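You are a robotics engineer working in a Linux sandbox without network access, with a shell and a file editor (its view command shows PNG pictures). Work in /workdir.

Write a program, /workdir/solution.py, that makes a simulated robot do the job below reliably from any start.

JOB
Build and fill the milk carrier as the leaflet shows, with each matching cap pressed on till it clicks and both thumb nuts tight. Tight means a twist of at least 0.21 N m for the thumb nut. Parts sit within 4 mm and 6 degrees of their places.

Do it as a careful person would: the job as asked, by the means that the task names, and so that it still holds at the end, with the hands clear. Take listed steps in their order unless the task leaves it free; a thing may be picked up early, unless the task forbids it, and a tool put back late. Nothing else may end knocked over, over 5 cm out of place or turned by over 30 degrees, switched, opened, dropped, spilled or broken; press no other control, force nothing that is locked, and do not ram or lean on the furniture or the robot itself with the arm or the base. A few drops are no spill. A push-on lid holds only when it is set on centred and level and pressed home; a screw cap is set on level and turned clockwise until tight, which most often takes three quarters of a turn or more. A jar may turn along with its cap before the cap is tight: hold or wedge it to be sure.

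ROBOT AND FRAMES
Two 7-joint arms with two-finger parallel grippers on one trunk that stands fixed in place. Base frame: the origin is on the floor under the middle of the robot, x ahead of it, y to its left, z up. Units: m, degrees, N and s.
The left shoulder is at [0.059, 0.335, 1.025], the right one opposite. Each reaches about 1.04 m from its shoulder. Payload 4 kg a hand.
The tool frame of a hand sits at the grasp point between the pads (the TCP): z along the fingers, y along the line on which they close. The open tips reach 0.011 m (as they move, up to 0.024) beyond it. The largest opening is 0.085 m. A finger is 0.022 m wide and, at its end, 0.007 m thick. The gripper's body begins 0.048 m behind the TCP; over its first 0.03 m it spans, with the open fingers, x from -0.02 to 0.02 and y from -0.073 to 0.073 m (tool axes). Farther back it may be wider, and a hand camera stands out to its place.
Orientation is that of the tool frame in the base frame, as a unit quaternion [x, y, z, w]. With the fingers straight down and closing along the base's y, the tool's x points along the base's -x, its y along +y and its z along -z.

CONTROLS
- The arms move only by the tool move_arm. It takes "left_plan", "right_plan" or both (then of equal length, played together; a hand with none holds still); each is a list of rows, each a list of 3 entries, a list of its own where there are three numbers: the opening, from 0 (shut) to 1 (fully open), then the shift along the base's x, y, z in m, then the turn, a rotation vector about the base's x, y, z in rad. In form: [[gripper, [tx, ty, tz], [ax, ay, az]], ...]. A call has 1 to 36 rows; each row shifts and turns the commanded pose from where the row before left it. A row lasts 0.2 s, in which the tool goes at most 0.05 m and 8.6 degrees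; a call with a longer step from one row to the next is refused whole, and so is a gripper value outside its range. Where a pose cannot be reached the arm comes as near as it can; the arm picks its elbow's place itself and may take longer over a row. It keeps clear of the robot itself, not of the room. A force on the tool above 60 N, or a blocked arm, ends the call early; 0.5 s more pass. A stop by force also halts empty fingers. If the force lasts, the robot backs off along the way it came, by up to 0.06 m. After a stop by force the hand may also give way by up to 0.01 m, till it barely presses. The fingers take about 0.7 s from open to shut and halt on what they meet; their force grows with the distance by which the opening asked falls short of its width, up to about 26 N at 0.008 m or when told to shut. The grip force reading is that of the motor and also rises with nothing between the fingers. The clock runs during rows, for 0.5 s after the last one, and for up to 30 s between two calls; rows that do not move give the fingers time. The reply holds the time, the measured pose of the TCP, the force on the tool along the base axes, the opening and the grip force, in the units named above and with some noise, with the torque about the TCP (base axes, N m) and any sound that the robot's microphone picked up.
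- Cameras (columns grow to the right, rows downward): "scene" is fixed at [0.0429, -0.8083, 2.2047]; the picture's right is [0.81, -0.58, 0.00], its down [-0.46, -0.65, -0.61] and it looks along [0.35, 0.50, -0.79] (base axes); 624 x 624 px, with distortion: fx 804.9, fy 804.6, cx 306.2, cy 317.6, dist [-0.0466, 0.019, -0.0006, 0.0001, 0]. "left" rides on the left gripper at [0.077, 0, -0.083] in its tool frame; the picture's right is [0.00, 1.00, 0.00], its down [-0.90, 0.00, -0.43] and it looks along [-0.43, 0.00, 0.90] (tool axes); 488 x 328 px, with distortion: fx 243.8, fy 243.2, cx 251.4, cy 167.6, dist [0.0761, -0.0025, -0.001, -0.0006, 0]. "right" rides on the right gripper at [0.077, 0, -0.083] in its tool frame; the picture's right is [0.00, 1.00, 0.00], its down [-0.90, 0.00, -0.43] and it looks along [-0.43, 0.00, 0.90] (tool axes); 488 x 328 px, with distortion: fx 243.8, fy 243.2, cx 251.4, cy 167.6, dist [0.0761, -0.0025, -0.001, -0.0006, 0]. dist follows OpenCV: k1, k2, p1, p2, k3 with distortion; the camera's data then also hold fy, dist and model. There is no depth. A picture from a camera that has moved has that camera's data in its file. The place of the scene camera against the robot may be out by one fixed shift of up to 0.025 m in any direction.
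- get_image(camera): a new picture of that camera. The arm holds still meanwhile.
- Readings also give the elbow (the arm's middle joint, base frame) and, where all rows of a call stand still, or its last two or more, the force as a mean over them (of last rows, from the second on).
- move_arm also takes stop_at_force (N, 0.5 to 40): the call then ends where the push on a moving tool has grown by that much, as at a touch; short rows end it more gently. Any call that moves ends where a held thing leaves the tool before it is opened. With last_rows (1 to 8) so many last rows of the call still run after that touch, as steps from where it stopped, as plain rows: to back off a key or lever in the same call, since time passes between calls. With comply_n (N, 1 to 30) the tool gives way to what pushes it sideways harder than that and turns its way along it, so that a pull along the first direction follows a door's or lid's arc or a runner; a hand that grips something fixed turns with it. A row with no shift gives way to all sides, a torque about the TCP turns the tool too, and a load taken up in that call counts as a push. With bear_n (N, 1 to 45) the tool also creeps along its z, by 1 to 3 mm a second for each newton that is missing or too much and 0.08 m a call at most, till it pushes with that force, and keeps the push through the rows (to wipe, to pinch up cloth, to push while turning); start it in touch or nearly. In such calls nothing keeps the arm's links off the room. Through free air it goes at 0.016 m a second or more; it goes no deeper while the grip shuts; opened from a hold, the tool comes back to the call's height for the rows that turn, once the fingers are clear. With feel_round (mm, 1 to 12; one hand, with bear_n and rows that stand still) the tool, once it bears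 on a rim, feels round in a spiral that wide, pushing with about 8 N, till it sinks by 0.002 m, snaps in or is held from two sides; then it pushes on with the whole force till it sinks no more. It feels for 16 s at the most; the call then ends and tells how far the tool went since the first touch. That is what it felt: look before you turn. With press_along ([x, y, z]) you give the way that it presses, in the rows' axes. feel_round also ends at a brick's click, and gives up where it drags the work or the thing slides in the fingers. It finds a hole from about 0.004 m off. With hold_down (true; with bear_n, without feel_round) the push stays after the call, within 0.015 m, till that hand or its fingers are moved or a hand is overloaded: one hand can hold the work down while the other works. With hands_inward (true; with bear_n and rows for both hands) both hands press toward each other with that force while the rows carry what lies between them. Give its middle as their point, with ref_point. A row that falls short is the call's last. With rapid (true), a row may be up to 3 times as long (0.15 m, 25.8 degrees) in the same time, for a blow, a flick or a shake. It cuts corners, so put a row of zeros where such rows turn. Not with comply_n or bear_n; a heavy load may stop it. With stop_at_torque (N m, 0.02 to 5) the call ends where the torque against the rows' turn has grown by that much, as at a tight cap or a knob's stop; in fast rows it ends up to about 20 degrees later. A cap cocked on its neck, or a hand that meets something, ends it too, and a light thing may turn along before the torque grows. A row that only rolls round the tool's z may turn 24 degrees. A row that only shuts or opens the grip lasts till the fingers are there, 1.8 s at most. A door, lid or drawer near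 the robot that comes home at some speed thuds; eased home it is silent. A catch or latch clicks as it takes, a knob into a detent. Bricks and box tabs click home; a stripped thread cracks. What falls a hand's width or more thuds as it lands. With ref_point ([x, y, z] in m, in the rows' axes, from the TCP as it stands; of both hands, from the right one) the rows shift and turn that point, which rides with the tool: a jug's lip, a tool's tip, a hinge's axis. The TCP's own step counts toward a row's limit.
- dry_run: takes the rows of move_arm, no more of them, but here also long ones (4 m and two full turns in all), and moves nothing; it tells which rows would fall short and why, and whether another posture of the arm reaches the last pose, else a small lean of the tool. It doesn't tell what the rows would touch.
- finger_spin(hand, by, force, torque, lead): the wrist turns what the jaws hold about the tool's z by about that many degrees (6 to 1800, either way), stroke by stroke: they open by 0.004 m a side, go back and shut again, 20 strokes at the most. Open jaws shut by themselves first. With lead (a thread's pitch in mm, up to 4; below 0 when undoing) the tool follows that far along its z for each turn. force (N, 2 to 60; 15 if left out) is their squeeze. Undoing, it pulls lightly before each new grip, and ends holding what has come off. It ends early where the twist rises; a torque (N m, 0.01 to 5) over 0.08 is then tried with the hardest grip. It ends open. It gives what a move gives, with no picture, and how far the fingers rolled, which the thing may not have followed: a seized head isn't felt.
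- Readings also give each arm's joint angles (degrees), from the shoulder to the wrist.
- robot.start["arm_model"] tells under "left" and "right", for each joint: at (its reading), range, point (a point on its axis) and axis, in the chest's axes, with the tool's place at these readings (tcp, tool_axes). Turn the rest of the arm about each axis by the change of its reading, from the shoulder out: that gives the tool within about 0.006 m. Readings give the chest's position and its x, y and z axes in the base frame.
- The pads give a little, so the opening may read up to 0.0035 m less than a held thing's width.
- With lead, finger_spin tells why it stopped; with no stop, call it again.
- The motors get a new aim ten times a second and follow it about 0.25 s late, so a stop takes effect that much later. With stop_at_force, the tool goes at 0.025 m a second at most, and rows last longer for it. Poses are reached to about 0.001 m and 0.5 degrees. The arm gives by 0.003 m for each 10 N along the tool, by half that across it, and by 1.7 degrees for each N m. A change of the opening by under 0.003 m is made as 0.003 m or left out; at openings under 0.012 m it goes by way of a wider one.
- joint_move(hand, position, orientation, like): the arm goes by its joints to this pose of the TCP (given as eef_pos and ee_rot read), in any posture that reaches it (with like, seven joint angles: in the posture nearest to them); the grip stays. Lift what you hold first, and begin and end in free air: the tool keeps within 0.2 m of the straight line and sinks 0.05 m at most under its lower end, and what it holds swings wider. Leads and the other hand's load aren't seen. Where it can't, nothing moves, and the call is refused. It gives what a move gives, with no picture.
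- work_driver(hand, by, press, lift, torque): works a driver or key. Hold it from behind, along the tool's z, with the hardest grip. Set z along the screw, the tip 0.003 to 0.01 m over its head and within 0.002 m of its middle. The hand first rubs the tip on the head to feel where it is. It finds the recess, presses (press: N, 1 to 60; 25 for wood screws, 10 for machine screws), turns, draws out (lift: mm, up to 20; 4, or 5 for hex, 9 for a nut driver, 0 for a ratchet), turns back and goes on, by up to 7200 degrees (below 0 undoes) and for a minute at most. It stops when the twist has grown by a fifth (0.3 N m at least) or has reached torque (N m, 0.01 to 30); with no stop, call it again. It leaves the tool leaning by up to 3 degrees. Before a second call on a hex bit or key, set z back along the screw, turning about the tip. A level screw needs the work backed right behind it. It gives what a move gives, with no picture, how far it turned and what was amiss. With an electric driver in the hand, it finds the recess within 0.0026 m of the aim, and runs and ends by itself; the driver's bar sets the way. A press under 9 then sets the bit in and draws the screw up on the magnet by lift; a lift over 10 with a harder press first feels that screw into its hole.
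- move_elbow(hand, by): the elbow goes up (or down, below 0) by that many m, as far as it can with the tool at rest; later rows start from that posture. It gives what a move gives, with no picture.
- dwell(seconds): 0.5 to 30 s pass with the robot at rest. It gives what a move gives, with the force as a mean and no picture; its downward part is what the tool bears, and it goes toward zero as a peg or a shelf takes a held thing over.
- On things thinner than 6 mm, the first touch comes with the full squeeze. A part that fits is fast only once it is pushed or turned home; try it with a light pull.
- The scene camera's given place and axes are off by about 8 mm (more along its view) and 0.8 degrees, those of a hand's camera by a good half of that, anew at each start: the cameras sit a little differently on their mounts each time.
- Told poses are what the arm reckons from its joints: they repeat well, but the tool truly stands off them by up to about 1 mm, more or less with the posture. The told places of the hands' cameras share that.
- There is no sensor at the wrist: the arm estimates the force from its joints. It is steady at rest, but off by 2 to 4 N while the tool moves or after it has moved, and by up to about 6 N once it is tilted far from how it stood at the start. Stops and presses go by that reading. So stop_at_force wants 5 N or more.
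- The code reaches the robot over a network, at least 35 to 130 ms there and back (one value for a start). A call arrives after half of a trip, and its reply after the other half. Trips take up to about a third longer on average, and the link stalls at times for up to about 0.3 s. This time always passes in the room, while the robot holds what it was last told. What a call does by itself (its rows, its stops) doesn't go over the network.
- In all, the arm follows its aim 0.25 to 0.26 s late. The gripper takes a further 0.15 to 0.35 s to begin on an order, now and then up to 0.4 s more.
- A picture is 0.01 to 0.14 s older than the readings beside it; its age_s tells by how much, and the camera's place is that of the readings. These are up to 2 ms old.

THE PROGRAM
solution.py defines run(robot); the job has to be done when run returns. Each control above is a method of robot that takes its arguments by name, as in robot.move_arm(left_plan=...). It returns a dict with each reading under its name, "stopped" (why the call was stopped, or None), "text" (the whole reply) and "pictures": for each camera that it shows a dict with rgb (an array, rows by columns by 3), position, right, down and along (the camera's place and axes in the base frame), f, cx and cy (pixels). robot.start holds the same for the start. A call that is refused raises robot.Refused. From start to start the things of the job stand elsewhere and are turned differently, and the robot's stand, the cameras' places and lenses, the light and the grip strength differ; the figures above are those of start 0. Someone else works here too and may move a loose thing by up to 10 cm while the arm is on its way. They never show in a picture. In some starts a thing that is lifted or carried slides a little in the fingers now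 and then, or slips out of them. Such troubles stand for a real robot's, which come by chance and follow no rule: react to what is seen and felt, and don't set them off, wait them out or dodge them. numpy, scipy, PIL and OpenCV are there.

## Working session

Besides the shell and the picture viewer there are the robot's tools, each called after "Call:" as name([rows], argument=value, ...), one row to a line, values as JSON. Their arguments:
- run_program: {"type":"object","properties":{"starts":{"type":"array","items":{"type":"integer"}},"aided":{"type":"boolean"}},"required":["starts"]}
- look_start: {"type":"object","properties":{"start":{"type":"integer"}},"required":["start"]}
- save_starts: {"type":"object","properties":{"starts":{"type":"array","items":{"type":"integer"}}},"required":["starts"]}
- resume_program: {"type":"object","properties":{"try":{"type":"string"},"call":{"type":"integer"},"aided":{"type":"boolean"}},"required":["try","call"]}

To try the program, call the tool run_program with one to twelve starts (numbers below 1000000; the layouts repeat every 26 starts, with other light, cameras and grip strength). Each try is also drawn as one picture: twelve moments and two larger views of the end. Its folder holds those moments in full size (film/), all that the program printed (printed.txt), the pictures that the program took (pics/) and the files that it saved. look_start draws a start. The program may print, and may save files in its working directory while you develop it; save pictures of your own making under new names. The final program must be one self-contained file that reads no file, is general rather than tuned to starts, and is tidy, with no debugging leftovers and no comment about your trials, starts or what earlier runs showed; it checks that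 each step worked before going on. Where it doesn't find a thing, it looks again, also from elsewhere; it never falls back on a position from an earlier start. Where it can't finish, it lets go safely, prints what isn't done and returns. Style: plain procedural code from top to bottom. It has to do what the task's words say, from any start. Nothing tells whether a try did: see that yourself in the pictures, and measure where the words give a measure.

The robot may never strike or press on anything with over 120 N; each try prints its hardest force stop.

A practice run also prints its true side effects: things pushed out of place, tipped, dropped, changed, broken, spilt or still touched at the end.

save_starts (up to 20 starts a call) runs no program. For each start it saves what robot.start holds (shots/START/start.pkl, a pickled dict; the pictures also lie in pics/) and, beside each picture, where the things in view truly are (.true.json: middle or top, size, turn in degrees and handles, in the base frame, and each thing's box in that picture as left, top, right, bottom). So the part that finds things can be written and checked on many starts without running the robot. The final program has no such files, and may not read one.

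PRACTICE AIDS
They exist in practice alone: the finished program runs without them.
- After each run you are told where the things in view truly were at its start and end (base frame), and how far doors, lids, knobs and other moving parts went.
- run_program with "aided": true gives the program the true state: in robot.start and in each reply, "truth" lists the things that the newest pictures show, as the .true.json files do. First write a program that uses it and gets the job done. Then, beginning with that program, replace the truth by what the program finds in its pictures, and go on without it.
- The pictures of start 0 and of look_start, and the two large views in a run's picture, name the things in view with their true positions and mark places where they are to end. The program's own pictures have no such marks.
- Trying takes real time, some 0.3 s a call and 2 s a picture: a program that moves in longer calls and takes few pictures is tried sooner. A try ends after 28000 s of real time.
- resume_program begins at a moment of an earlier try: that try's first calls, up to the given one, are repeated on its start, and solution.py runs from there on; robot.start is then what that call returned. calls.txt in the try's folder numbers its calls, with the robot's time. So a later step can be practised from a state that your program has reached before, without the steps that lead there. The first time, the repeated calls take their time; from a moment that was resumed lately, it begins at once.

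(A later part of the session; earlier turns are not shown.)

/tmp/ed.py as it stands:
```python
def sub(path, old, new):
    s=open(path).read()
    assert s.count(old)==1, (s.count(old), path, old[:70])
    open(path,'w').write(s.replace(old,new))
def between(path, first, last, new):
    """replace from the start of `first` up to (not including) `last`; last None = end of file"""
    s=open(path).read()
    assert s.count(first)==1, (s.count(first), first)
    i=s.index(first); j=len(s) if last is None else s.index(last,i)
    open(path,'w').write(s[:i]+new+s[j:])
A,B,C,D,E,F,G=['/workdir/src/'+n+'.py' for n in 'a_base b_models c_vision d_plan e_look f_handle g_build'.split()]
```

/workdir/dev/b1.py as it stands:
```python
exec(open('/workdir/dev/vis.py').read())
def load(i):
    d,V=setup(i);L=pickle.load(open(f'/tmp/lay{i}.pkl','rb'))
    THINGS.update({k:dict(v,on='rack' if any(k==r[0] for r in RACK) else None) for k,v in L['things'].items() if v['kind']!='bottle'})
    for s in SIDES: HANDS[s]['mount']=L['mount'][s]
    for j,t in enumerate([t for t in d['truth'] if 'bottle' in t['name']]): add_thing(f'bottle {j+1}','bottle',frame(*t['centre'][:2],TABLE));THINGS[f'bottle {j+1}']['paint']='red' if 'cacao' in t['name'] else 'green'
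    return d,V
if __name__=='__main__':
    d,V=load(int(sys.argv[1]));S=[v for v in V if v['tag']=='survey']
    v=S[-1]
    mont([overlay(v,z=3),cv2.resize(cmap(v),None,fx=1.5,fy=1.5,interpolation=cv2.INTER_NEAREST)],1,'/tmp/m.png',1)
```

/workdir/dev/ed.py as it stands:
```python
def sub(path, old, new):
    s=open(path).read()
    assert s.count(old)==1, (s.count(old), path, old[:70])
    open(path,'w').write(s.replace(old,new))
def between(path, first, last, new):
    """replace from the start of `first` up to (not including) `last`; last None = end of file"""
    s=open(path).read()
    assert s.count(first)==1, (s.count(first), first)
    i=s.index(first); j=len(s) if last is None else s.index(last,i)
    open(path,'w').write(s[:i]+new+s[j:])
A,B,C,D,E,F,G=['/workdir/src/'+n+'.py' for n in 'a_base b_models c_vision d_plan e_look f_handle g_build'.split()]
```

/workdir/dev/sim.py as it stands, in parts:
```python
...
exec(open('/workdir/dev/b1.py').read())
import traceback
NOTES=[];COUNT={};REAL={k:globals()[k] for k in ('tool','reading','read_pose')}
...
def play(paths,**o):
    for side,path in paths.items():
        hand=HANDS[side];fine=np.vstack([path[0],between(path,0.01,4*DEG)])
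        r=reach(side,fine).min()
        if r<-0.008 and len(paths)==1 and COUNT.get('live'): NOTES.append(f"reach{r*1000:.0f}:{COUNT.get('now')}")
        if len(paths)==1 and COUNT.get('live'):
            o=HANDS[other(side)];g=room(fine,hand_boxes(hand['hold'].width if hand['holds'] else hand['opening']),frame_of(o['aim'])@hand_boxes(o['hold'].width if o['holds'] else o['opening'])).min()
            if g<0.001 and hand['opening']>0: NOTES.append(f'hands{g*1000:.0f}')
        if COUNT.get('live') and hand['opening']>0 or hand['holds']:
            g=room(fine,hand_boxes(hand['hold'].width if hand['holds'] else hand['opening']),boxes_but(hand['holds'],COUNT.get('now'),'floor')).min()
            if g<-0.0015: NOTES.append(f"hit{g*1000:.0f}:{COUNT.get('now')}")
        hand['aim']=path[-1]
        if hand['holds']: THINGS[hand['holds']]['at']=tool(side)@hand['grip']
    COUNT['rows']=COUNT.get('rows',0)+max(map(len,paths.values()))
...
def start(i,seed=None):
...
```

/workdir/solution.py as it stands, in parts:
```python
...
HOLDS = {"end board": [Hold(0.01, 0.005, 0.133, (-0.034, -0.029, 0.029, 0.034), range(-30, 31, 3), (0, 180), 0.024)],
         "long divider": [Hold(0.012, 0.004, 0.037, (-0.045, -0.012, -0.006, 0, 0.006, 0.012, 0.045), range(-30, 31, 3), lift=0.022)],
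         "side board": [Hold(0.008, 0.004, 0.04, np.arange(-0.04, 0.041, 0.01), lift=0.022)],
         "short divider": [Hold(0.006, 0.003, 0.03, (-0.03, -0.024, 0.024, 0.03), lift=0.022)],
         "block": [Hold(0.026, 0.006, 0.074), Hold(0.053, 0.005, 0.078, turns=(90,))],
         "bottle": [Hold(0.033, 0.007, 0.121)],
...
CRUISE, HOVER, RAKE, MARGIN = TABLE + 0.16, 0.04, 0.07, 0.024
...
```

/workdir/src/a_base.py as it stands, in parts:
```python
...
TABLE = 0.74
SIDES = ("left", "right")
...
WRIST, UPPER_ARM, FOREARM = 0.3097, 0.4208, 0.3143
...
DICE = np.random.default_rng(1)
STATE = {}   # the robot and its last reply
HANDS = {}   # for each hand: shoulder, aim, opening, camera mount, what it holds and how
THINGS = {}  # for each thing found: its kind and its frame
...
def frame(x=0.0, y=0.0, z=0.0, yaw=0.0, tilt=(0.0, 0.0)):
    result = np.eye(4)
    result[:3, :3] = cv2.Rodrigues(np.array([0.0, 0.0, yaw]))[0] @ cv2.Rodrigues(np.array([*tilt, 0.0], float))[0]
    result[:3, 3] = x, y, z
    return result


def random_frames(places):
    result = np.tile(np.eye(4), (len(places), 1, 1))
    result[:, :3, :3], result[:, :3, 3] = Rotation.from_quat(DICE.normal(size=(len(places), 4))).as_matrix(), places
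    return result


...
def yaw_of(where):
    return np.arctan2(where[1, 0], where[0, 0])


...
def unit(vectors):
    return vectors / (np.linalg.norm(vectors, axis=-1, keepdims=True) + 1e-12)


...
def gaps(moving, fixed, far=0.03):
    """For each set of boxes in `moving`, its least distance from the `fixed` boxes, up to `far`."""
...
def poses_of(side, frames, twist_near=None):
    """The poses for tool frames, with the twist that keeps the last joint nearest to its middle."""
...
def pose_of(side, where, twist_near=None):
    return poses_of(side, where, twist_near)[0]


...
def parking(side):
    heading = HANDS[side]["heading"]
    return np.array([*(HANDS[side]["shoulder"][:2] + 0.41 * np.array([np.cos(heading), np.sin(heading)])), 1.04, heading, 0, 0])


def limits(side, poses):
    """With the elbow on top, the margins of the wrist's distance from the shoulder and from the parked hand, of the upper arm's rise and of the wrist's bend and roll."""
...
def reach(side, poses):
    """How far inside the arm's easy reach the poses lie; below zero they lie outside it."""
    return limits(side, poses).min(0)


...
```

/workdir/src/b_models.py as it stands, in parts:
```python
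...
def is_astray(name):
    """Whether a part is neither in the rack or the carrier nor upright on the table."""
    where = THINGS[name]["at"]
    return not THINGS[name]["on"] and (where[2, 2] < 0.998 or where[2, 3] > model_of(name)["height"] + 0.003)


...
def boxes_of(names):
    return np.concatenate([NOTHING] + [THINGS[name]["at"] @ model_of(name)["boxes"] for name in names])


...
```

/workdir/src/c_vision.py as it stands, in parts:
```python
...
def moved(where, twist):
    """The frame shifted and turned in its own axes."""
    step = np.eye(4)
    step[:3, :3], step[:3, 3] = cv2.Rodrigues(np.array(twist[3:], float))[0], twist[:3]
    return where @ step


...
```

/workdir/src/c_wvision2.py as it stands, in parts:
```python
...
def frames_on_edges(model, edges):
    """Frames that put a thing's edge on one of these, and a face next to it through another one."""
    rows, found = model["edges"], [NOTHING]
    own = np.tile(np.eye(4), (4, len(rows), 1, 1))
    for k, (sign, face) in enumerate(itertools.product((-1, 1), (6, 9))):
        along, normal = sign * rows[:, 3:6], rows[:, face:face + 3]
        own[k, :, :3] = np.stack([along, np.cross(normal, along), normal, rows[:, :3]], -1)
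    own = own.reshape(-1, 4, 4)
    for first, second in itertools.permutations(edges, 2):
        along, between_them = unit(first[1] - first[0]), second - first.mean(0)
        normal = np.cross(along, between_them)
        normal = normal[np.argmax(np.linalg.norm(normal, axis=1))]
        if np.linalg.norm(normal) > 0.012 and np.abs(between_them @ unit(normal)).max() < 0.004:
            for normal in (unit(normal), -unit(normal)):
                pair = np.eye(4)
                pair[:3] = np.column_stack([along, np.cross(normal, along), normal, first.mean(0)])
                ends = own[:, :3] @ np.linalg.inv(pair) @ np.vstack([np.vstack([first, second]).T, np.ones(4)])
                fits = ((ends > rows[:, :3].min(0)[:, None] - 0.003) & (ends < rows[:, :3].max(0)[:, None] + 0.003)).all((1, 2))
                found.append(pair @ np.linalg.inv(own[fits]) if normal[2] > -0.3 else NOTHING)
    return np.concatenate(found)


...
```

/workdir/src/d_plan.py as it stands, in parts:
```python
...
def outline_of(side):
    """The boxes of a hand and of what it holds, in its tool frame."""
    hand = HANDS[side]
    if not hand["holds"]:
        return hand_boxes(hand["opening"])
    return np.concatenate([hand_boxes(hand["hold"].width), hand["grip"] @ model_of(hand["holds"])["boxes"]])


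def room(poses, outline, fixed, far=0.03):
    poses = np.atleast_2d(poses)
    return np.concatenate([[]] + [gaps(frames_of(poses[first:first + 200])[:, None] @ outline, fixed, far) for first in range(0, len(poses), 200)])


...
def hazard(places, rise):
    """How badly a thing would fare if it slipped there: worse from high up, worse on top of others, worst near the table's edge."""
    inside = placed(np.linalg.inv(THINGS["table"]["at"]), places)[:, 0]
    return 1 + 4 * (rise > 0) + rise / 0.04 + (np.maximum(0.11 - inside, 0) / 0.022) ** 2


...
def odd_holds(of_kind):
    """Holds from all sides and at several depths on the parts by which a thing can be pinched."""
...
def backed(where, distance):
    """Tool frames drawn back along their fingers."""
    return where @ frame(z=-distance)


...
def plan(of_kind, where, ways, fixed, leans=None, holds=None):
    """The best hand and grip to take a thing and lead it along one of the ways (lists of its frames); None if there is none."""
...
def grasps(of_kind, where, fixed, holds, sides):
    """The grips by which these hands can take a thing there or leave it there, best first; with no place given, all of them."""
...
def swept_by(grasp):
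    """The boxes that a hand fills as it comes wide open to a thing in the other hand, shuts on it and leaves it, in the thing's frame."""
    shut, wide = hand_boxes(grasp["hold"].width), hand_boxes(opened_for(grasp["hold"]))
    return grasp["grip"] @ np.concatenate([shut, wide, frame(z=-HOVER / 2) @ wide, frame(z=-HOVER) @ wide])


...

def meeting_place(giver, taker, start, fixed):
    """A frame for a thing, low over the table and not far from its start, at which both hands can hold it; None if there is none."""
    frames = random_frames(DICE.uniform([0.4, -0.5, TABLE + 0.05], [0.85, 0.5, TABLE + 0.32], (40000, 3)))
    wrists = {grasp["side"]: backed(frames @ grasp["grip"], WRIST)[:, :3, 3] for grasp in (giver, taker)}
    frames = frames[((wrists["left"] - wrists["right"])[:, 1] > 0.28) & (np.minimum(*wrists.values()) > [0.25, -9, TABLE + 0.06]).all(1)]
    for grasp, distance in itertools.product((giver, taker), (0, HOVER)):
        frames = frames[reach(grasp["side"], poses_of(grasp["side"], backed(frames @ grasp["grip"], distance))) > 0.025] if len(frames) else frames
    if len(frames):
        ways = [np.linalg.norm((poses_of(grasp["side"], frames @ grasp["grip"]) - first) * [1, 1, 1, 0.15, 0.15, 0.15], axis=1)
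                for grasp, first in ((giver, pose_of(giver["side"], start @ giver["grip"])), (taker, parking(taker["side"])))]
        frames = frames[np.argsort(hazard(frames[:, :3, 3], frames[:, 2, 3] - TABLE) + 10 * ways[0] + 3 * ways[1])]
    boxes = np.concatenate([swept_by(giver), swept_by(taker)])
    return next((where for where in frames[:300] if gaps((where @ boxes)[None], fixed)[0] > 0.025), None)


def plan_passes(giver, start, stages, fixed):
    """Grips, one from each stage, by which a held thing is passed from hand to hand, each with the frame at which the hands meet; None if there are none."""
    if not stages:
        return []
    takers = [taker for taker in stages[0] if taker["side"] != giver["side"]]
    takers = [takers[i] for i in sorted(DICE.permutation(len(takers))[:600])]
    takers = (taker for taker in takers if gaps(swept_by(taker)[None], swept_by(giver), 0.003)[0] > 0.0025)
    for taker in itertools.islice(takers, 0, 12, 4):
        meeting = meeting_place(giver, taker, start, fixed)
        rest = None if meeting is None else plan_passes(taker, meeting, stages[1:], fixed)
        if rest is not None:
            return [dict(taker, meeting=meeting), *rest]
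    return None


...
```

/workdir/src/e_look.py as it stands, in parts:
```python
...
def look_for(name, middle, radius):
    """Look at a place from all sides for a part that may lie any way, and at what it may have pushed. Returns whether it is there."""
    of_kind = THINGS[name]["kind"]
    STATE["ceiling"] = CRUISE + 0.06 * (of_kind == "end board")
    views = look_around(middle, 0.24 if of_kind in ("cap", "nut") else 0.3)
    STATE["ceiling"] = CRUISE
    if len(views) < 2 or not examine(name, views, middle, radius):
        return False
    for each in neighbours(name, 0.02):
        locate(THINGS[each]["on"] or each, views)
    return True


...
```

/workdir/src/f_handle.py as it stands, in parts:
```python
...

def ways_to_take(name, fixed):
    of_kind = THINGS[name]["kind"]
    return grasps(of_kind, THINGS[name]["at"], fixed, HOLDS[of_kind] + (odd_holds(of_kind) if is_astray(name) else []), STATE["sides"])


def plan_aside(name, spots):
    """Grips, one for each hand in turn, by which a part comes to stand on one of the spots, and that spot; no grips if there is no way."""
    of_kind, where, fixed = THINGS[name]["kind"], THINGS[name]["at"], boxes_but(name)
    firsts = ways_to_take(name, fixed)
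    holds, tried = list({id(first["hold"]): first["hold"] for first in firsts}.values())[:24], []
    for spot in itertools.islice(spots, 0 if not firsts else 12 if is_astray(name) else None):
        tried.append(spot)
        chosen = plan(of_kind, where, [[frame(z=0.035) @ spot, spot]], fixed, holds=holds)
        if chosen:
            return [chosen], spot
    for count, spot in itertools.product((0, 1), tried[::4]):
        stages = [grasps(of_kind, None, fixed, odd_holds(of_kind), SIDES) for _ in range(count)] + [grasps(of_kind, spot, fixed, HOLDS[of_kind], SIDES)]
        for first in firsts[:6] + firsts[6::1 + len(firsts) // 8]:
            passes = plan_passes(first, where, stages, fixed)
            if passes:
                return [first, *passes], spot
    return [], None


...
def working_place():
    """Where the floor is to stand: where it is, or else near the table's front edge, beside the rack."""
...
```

View /tmp/m.png

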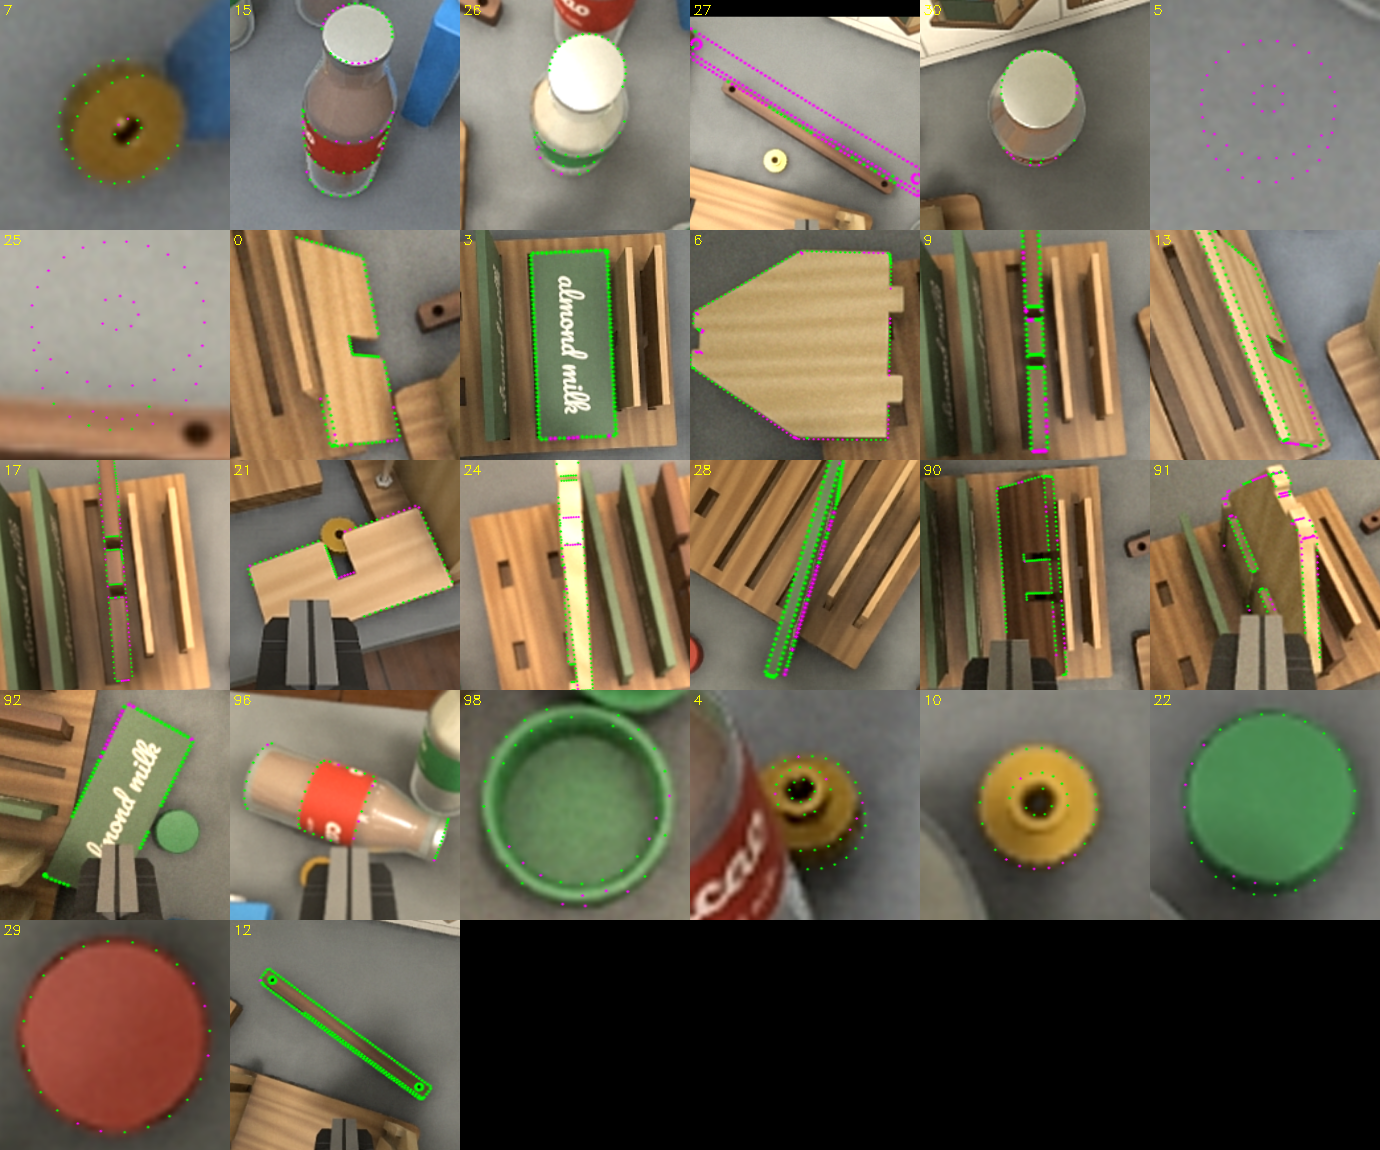

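```bash
cd /workdir; export OMP_NUM_THREADS=1; python3 - <<'E'
exec(open('/workdir/dev/ed.py').read());H='/workdir/src/c_wvision2.py'
sub(H,'''"""Frames that put a thing's edge on one of these, and a face next to it through another one."""''','''"""Frames that put a thing's edge on one of these, and a face next to it through another one, or else level or upright."""''')
sub(H,'''    for first, second in itertools.permutations(edges, 2):
''','''    beside = [(edge, edge + 0.013 * unit(np.cross(edge[1] - edge[0], [0, 0, s]))) for edge in edges[:8] for s in (-1, 1)]
    for first, second in [*itertools.permutations(edges, 2), *beside, *((edge, edge - [0, 0, 0.013]) for edge in edges[:8])]:
''')
E
(python3 dev/fd.py 27 > /tmp/f0.txt 2>&1; timeout 500 python3 dev/sim3.py 0 2 18 >> /tmp/f0.txt 2>&1) & timeout 540 python3 dev/sim3.py 1 2 18 > /tmp/f1.txt 2>&1; wait; cat /tmp/f0.txt /tmp/f1.txt | cut -c1-260
```

```text
27 bar 1 True [(22792, np.float64(0.324))] 22s tilt 0 0 err [-0.0, -0.0, -0.0] low 0.0
0 L 0 end board 2 [90.0, 0.0] floor ok 17s A:endboard2 low-3:end board 2 HOlz10 HIGH:endboard2
2 L 14 side board 1 [90.0, 0.0] rack ok 16s A:sideboard1 low1:side board 1 HOrz16
4 L 2 block 2 [0.0, 90.0] None ok 16s A:block2 HOlz20 HOrz31
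6 L 16 cap 1 [180.0, 0.0] None ok 35s A:cap1 HOrz30
8 L 4 nut 1 [180.0, 0.0] rack ok 13s A:nut1 low1:nut 1 HOrz31 HIGH:nut2
10 L 19 long divider [90.0, 0.0] floor ok 32s A:longdivider low-1:long divider HOlz19 HOrz10 HIGH:longdivider
12 L 7 short divider 1 [-90.0, 0.0] rack ok 24s A:shortdivider1 A1:shortdivider2 low-4:short divider 1 HOrz21
14 L 21 bottle 2 [90.0, 0.0] None ok 19s A:bottle2 hit-68:bottle 2 hit-64:bottle 2 hit-73:bottle 2 hit-73:bottle 3 HIGH:bottle3
16 L 9 bar 1 [90.0, 0.0] None ok 16s A:bar1 low0:bar 1 HOrz12
1 L 7 long divider [-90.0, 0.0] floor ok 23s A:longdivider low2:long divider HOrz23
3 L 21 short divider 1 [90.0, 0.0] rack ok 25s A:shortdivider1 A1:shortdivider2 HIGH:shortdivider2 reach-96:short divider 2 reach-94:short divider 2 reach-93:short divider 2 reach-104:short divider 2 low-5:short divider 1 reach-104:short divider 1 HOrz6 HOlz6
5 L 9 bottle 4 [90.0, 0.0] None ok 1s 
7 L 23 bar 1 [90.0, 0.0] None ok 25s A:bar1 HOlz8 HOrz9
9 L 12 end board 2 [90.0, 0.0] floor ok 22s A:endboard2 low-0:end board 2 HOlz9 HOrz16
11 L 0 side board 1 [-90.0, 0.0] rack ok 36s A:sideboard1 A1:sideboard2 low-4:side board 1 HOrz26 HIGH:sideboard1 HIGH:sideboard2
13 L 14 block 2 [90.0, 0.0] None TROUBLE no clear way for the left hand ['go', 'path_to', 'route'] 16s A:block2 low-0:block 2 HOrz30 HIGH:block2
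15 L 2 cap 4 [180.0, 0.0] None ok 38s A:cap4 HOrz30
17 L 16 nut 2 [180.0, 0.0] None ok 21s A:nut2 low1:nut 2 HOlz9 HOrz11
```

```bash
cd /workdir; export OMP_NUM_THREADS=1; python3 - <<'E'
exec(open('/workdir/dev/ed.py').read())
between(D,'def meeting_place(','def plan_passes(','''def meeting_costs(frames, giver, taker, start):
    """How awkward and how hazardous it is to pass a thing at each of the frames; infinite where the arms can't."""
    wrists = {grasp["side"]: backed(frames @ grasp["grip"], WRIST)[:, :3, 3] for grasp in (giver, taker)}
    good = ((wrists["left"] - wrists["right"])[:, 1] > 0.28) & (np.minimum(*wrists.values()) > [0.25, -9, TABLE + 0.06]).all(1)
    costs = hazard(frames[:, :3, 3], 2 * (frames[:, 2, 3] - TABLE))
    for grasp, first, weight in ((giver, pose_of(giver["side"], start @ giver["grip"]), 10), (taker, parking(taker["side"]), 3)):
        poses, drawn = (poses_of(grasp["side"], backed(frames @ grasp["grip"], distance)) for distance in (0, HOVER))
        inside = np.minimum(reach(grasp["side"], poses), reach(grasp["side"], drawn))
        good &= inside > 0.025
        costs += weight * np.linalg.norm((poses - first) * [1, 1, 1, 0.15, 0.15, 0.15], axis=1) - 60 * np.minimum(inside, 0.06)
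    return np.where(good, costs, np.inf)


def meeting_place(giver, taker, start, fixed):
    """A frame for a thing, low over the table and not far from its start, at which both hands can hold it; None if there is none."""
    frames = random_frames(DICE.uniform([0.4, -0.5, TABLE + 0.05], [0.85, 0.5, TABLE + 0.32], (40000, 3)))
    boxes = np.concatenate([swept_by(giver), swept_by(taker)])
    for spread in (0.03, 0.02, 0.02, 0.01, 0):
        costs = meeting_costs(frames, giver, taker, start)
        clear = (where for where in frames[np.argsort(costs)[:min(np.isfinite(costs).sum(), 400)]] if gaps((where @ boxes)[None], fixed)[0] > 0.025)
        best = list(itertools.islice(clear, 6))
        if not best or not spread:
            return best[0] if best else None
        frames = np.array(best + [moved(where, DICE.normal(size=6) * spread * np.repeat([1, 5], 3)) for where in best * 50])


''')
sub(F,'''    holds, tried = list({id(first["hold"]): first["hold"] for first in firsts}.values())[:24], []''','''    holds, tried = list({id(first["hold"]): first["hold"] for first in firsts if first["grip"][2, 2] < -0.3}.values())[:24], []''')
sub(F,'chosen = plan(of_kind, where, [[frame(z=0.035) @ spot, spot]], fixed, holds=holds)','chosen = holds and plan(of_kind, where, [[frame(z=0.035) @ spot, spot]], fixed, holds=holds)')
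sub(F,'''    of_kind = THINGS[name]["kind"]
    return grasps(of_kind, THINGS[name]["at"], fixed, HOLDS[of_kind] + (odd_holds(of_kind) if is_astray(name) else []), STATE["sides"])''','''    of_kind = THINGS[name]["kind"]
    holds = ([] if would_swing(name) else HOLDS[of_kind]) + (odd_holds(of_kind) if is_astray(name) else [])
    return grasps(of_kind, THINGS[name]["at"], fixed, holds, STATE["sides"])''')
sub(F,'def ways_to_take(','''def would_swing(name):
    """Whether a thing lies so far over that it would swing in the usual hold."""
    return THINGS[name]["kind"] in ("bottle", "block") and THINGS[name]["at"][2, 2] < 0.8


def ways_to_take(''')
sub(G,'            if chosen:\n                went_in','            if chosen and not would_swing(name):\n                went_in')
E
cat > /tmp/t.py <<'E'
import sys;sys.argv=['x','-'];exec(open('/workdir/dev/sim.py').read())
start(21);print(THINGS['table']['at'][:3,3],np.degrees(yaw_of(THINGS['table']['at'])),[parking(s).round(2) for s in SIDES],[limits(s,parking(s)).ravel().round(2) for s in SIDES],THINGS['floor']['at'][:3,3],working_place()[:3,3])
print({n:(t['at'][:2,3].round(2).tolist(),t.get('paint')) for n,t in THINGS.items()})
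E
python3 /tmp/t.py; timeout 300 python3 dev/sim3.py 13,4,6 & timeout 300 python3 dev/sim3.py 3,14,5,8; wait
```

```text
[0.4834 0.6829 0.74  ] -0.019991905866664567 [array([0.45, 0.47, 1.04, 0.34, 0.  , 0.  ]), array([ 0.44, -0.48,  1.04, -0.35,  0.  ,  0.  ])] [array([0.2 , 0.17, 0.71, 0.03, 0.13, 0.2 , 0.58]), array([0.2 , 0.17, 0.71, 0.03, 0.13, 0.2 , 0.58])] [0.7192 0.1005 0.756 ] [0.6032 0.1282 0.756 ]
{'floor': ([0.72, 0.1], None), 'rack': ([0.73, 0.37], None), 'short divider 1': ([0.73, 0.3], None), 'short divider 2': ([0.73, 0.33], None), 'long divider': ([0.73, 0.37], None), 'side board 1': ([0.73, 0.4], None), 'side board 2': ([0.73, 0.44], None), 'end board 1': ([0.74, 0.48], None), 'end board 2': ([0.74, 0.53], None), 'table': ([0.48, 0.68], None), 'leaflet': ([0.93, 0.17], None), 'block 1': ([0.83, -0.26], None), 'block 2': ([0.56, 0.2], None), 'bar 1': ([0.85, 0.11], None), 'cap 1': ([0.58, 0.55], 'red'), 'cap 2': ([0.57, 0.32], 'green'), 'cap 3': ([0.55, 0.47], 'green'), 'cap 4': ([0.71, 0.6], 'red'), 'nut 1': ([0.56, 0.11], None), 'nut 2': ([0.54, 0.05], None), 'bottle 1': ([0.57, -0.1], 'green'), 'bottle 2': ([0.72, -0.08], 'red'), 'bottle 3': ([0.73, -0.18], 'red'), 'bottle 4': ([0.57, -0.2], 'green')}
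13 L 14 block 2 [90.0, 0.0] None ok 13s A:block2 low-0:block 2 HOrz23 HIGH:block2
3 L 21 short divider 1 [90.0, 0.0] rack ok 28s A:shortdivider1 A1:shortdivider2 HIGH:shortdivider2 reach-96:short divider 2 reach-94:short divider 2 reach-93:short divider 2 reach-104:short divider 2 low-5:short divider 1 reach-104:short divider 1 HOrz10 HOlz8
4 L 2 block 2 [0.0, 90.0] None ok 16s A:block2 HOlz8 HOrz20
6 L 16 cap 1 [180.0, 0.0] None ok 25s A:cap1 HOrz24
14 L 21 bottle 2 [90.0, 0.0] None ok 27s A:bottle2 HOlz11 HIGH:bottle3
5 L 9 bottle 4 [90.0, 0.0] None ok 11s A:bottle4 hit-37:bottle 4 hit-40:bottle 4 hit-41:bottle 4 hit-39:bottle 4 HIGH:bottle4
8 L 4 nut 1 [180.0, 0.0] rack ok 11s A:nut1 low1:nut 1 HOrz21 HIGH:nut2
```

```bash
cd /workdir; export OMP_NUM_THREADS=1; python3 - <<'E'
exec(open('/workdir/dev/ed.py').read());S='/workdir/dev/sim.py'
sub(S,"        hand['aim']=path[-1]\n","""        if os.environ.get('V') and len(NOTES)>n0: print(NOTES[-1],side,[f.name for f in traceback.extract_stack()][-7:-1],path[0].round(2),path[-1].round(2),limits(side,fine).min(1).round(2),[n for n in THINGS if n!=hand['holds'] and room(fine,outline_of(side),boxes_of([n])).min()<0])
        hand['aim']=path[-1]
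""")
sub(S,"hand=HANDS[side];fine=","hand=HANDS[side];n0=len(NOTES);fine=")
sub(S,"import traceback","import traceback,os")
E
V=1 timeout 300 python3 dev/sim3.py 3, > /tmp/f0.txt & V=1 timeout 300 python3 dev/sim3.py 5, > /tmp/f1.txt; wait; cat /tmp/f0.txt /tmp/f1.txt | cut -c1-330
```

```text
reach-96:short divider 2 left ['g', 'set_aside', 'put_down', 'travel', 'go', 'follow'] [ 0.75  0.02  0.94  1.57 -0.43 -0.35] [ 0.76  0.02  0.83  1.57  0.   -0.35] [-0.1   0.37  0.2   0.21  0.02  0.23  0.14] []
reach-96:short divider 2 left ['g', 'set_aside', 'g', 'set_aside', 'put_down', 'move'] [ 0.76  0.02  0.83  1.57  0.   -0.35] [ 0.76  0.02  0.8   1.57  0.   -0.35] [-0.1   0.47  0.27  0.27  0.02  0.3   0.17] []
reach-94:short divider 2 left ['g', 'set_aside', 'g', 'set_aside', 'put_down', 'move'] [ 0.76  0.02  0.8   1.57  0.   -0.35] [ 0.76  0.02  0.79  1.57  0.   -0.35] [-0.09  0.47  0.27  0.27  0.03  0.3   0.17] ['table']
reach-93:short divider 2 left ['set_aside', 'g', 'set_aside', 'put_down', 'let_go', 'move'] [ 0.76  0.02  0.79  1.57  0.   -0.35] [ 0.76  0.02  0.79  1.57  0.   -0.35] [-0.09  0.47  0.27  0.28  0.03  0.3   0.17] []
reach-104:short divider 2 left ['set_aside', 'g', 'set_aside', 'put_down', 'let_go', 'move'] [ 0.76  0.02  0.79  1.57  0.   -0.35] [ 0.76  0.01  0.83  1.57  0.   -0.35] [-0.1   0.47  0.26  0.27  0.02  0.3   0.17] []
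reach-104:short divider 1 left ['g', 'take', 'close_in', 'travel', 'go', 'follow'] [ 0.76  0.01  0.83  1.57  0.   -0.35] [ 0.73  0.28  0.92 -0.17 -0.    0.  ] [-0.1   0.34  0.2   0.17  0.02  0.17  0.13] []
3 L 21 short divider 1 [90.0, 0.0] rack ok 28s A:shortdivider1 A1:shortdivider2 HIGH:shortdivider2 reach-96:short divider 2 reach-94:short divider 2 reach-93:short divider 2 reach-104:short divider 2 low-5:short divider 1 reach-104:short divider 1 HOrz10 HOlz8
hit-37:bottle 4 right ['g', 'set_aside', 'put_down', 'travel', 'go', 'follow'] [ 0.58 -0.34  0.79 -1.29 -0.    0.26] [ 0.6  -0.25  0.84 -1.57 -0.   -1.31] [0.05 0.18 0.11 0.13 0.02 0.1  0.09] ['floor', 'end board 1', 'table', 'bottle 1', 'bottle 2', 'bottle 3']
hit-40:bottle 4 right ['<module>', 'seat_part', 'g', 'set_aside', 'put_down', 'move'] [ 0.6  -0.25  0.84 -1.57 -0.   -1.31] [ 0.6  -0.25  0.81 -1.57 -0.   -1.31] [0.05 0.33 0.11 0.25 0.02 0.31 0.1 ] ['floor', 'long divider', 'end board 1', 'block 1', 'block 2', 'bottle 1', 'bottle 2', 'bottle 3']
hit-41:bottle 4 right ['<module>', 'seat_part', 'g', 'set_aside', 'put_down', 'move'] [ 0.6  -0.25  0.81 -1.57 -0.   -1.31] [ 0.6  -0.25  0.8  -1.57 -0.   -1.31] [0.04 0.33 0.11 0.26 0.02 0.31 0.1 ] ['floor', 'long divider', 'end board 1', 'table', 'block 1', 'block 2', 'bottle 1', 'bottle 2', 'bottle 3']
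hit-41:bottle 4 right ['seat_part', 'g', 'set_aside', 'put_down', 'let_go', 'move'] [ 0.6  -0.25  0.8  -1.57 -0.   -1.31] [ 0.6  -0.25  0.8  -1.57 -0.   -1.31] [0.04 0.33 0.11 0.27 0.02 0.31 0.1 ] ['floor', 'long divider', 'end board 1', 'block 1', 'block 2', 'bottle 1', 'bottle 2', 'bottle 3']
hit-41:bottle 4 right ['seat_part', 'g', 'set_aside', 'put_down', 'let_go', 'move'] [ 0.6  -0.25  0.8  -1.57 -0.   -1.31] [ 0.6  -0.21  0.81 -1.57 -0.   -1.31] [0.02 0.33 0.08 0.27 0.   0.31 0.1 ] ['floor', 'long divider', 'end board 1', 'end board 2', 'block 1', 'block 2', 'bottle 1', 'bottle 2', 'bottle 3']
hit-39:bottle 4 right ['g', 'take', 'close_in', 'travel', 'go', 'follow'] [ 0.6  -0.21  0.81 -1.57 -0.   -1.31] [ 0.6  -0.26  0.92  0.26 -0.   -0.09] [0.02 0.11 0.06 0.07 0.   0.05 0.1 ] ['floor', 'long divider', 'end board 1', 'end board 2', 'block 1', 'block 2', 'bottle 1', 'bottle 2', 'bottle 3']
5 L 9 bottle 4 [90.0, 0.0] None ok 11s A:bottle4 hit-37:bottle 4 hit-40:bottle 4 hit-41:bottle 4 hit-39:bottle 4 HIGH:bottle4
```

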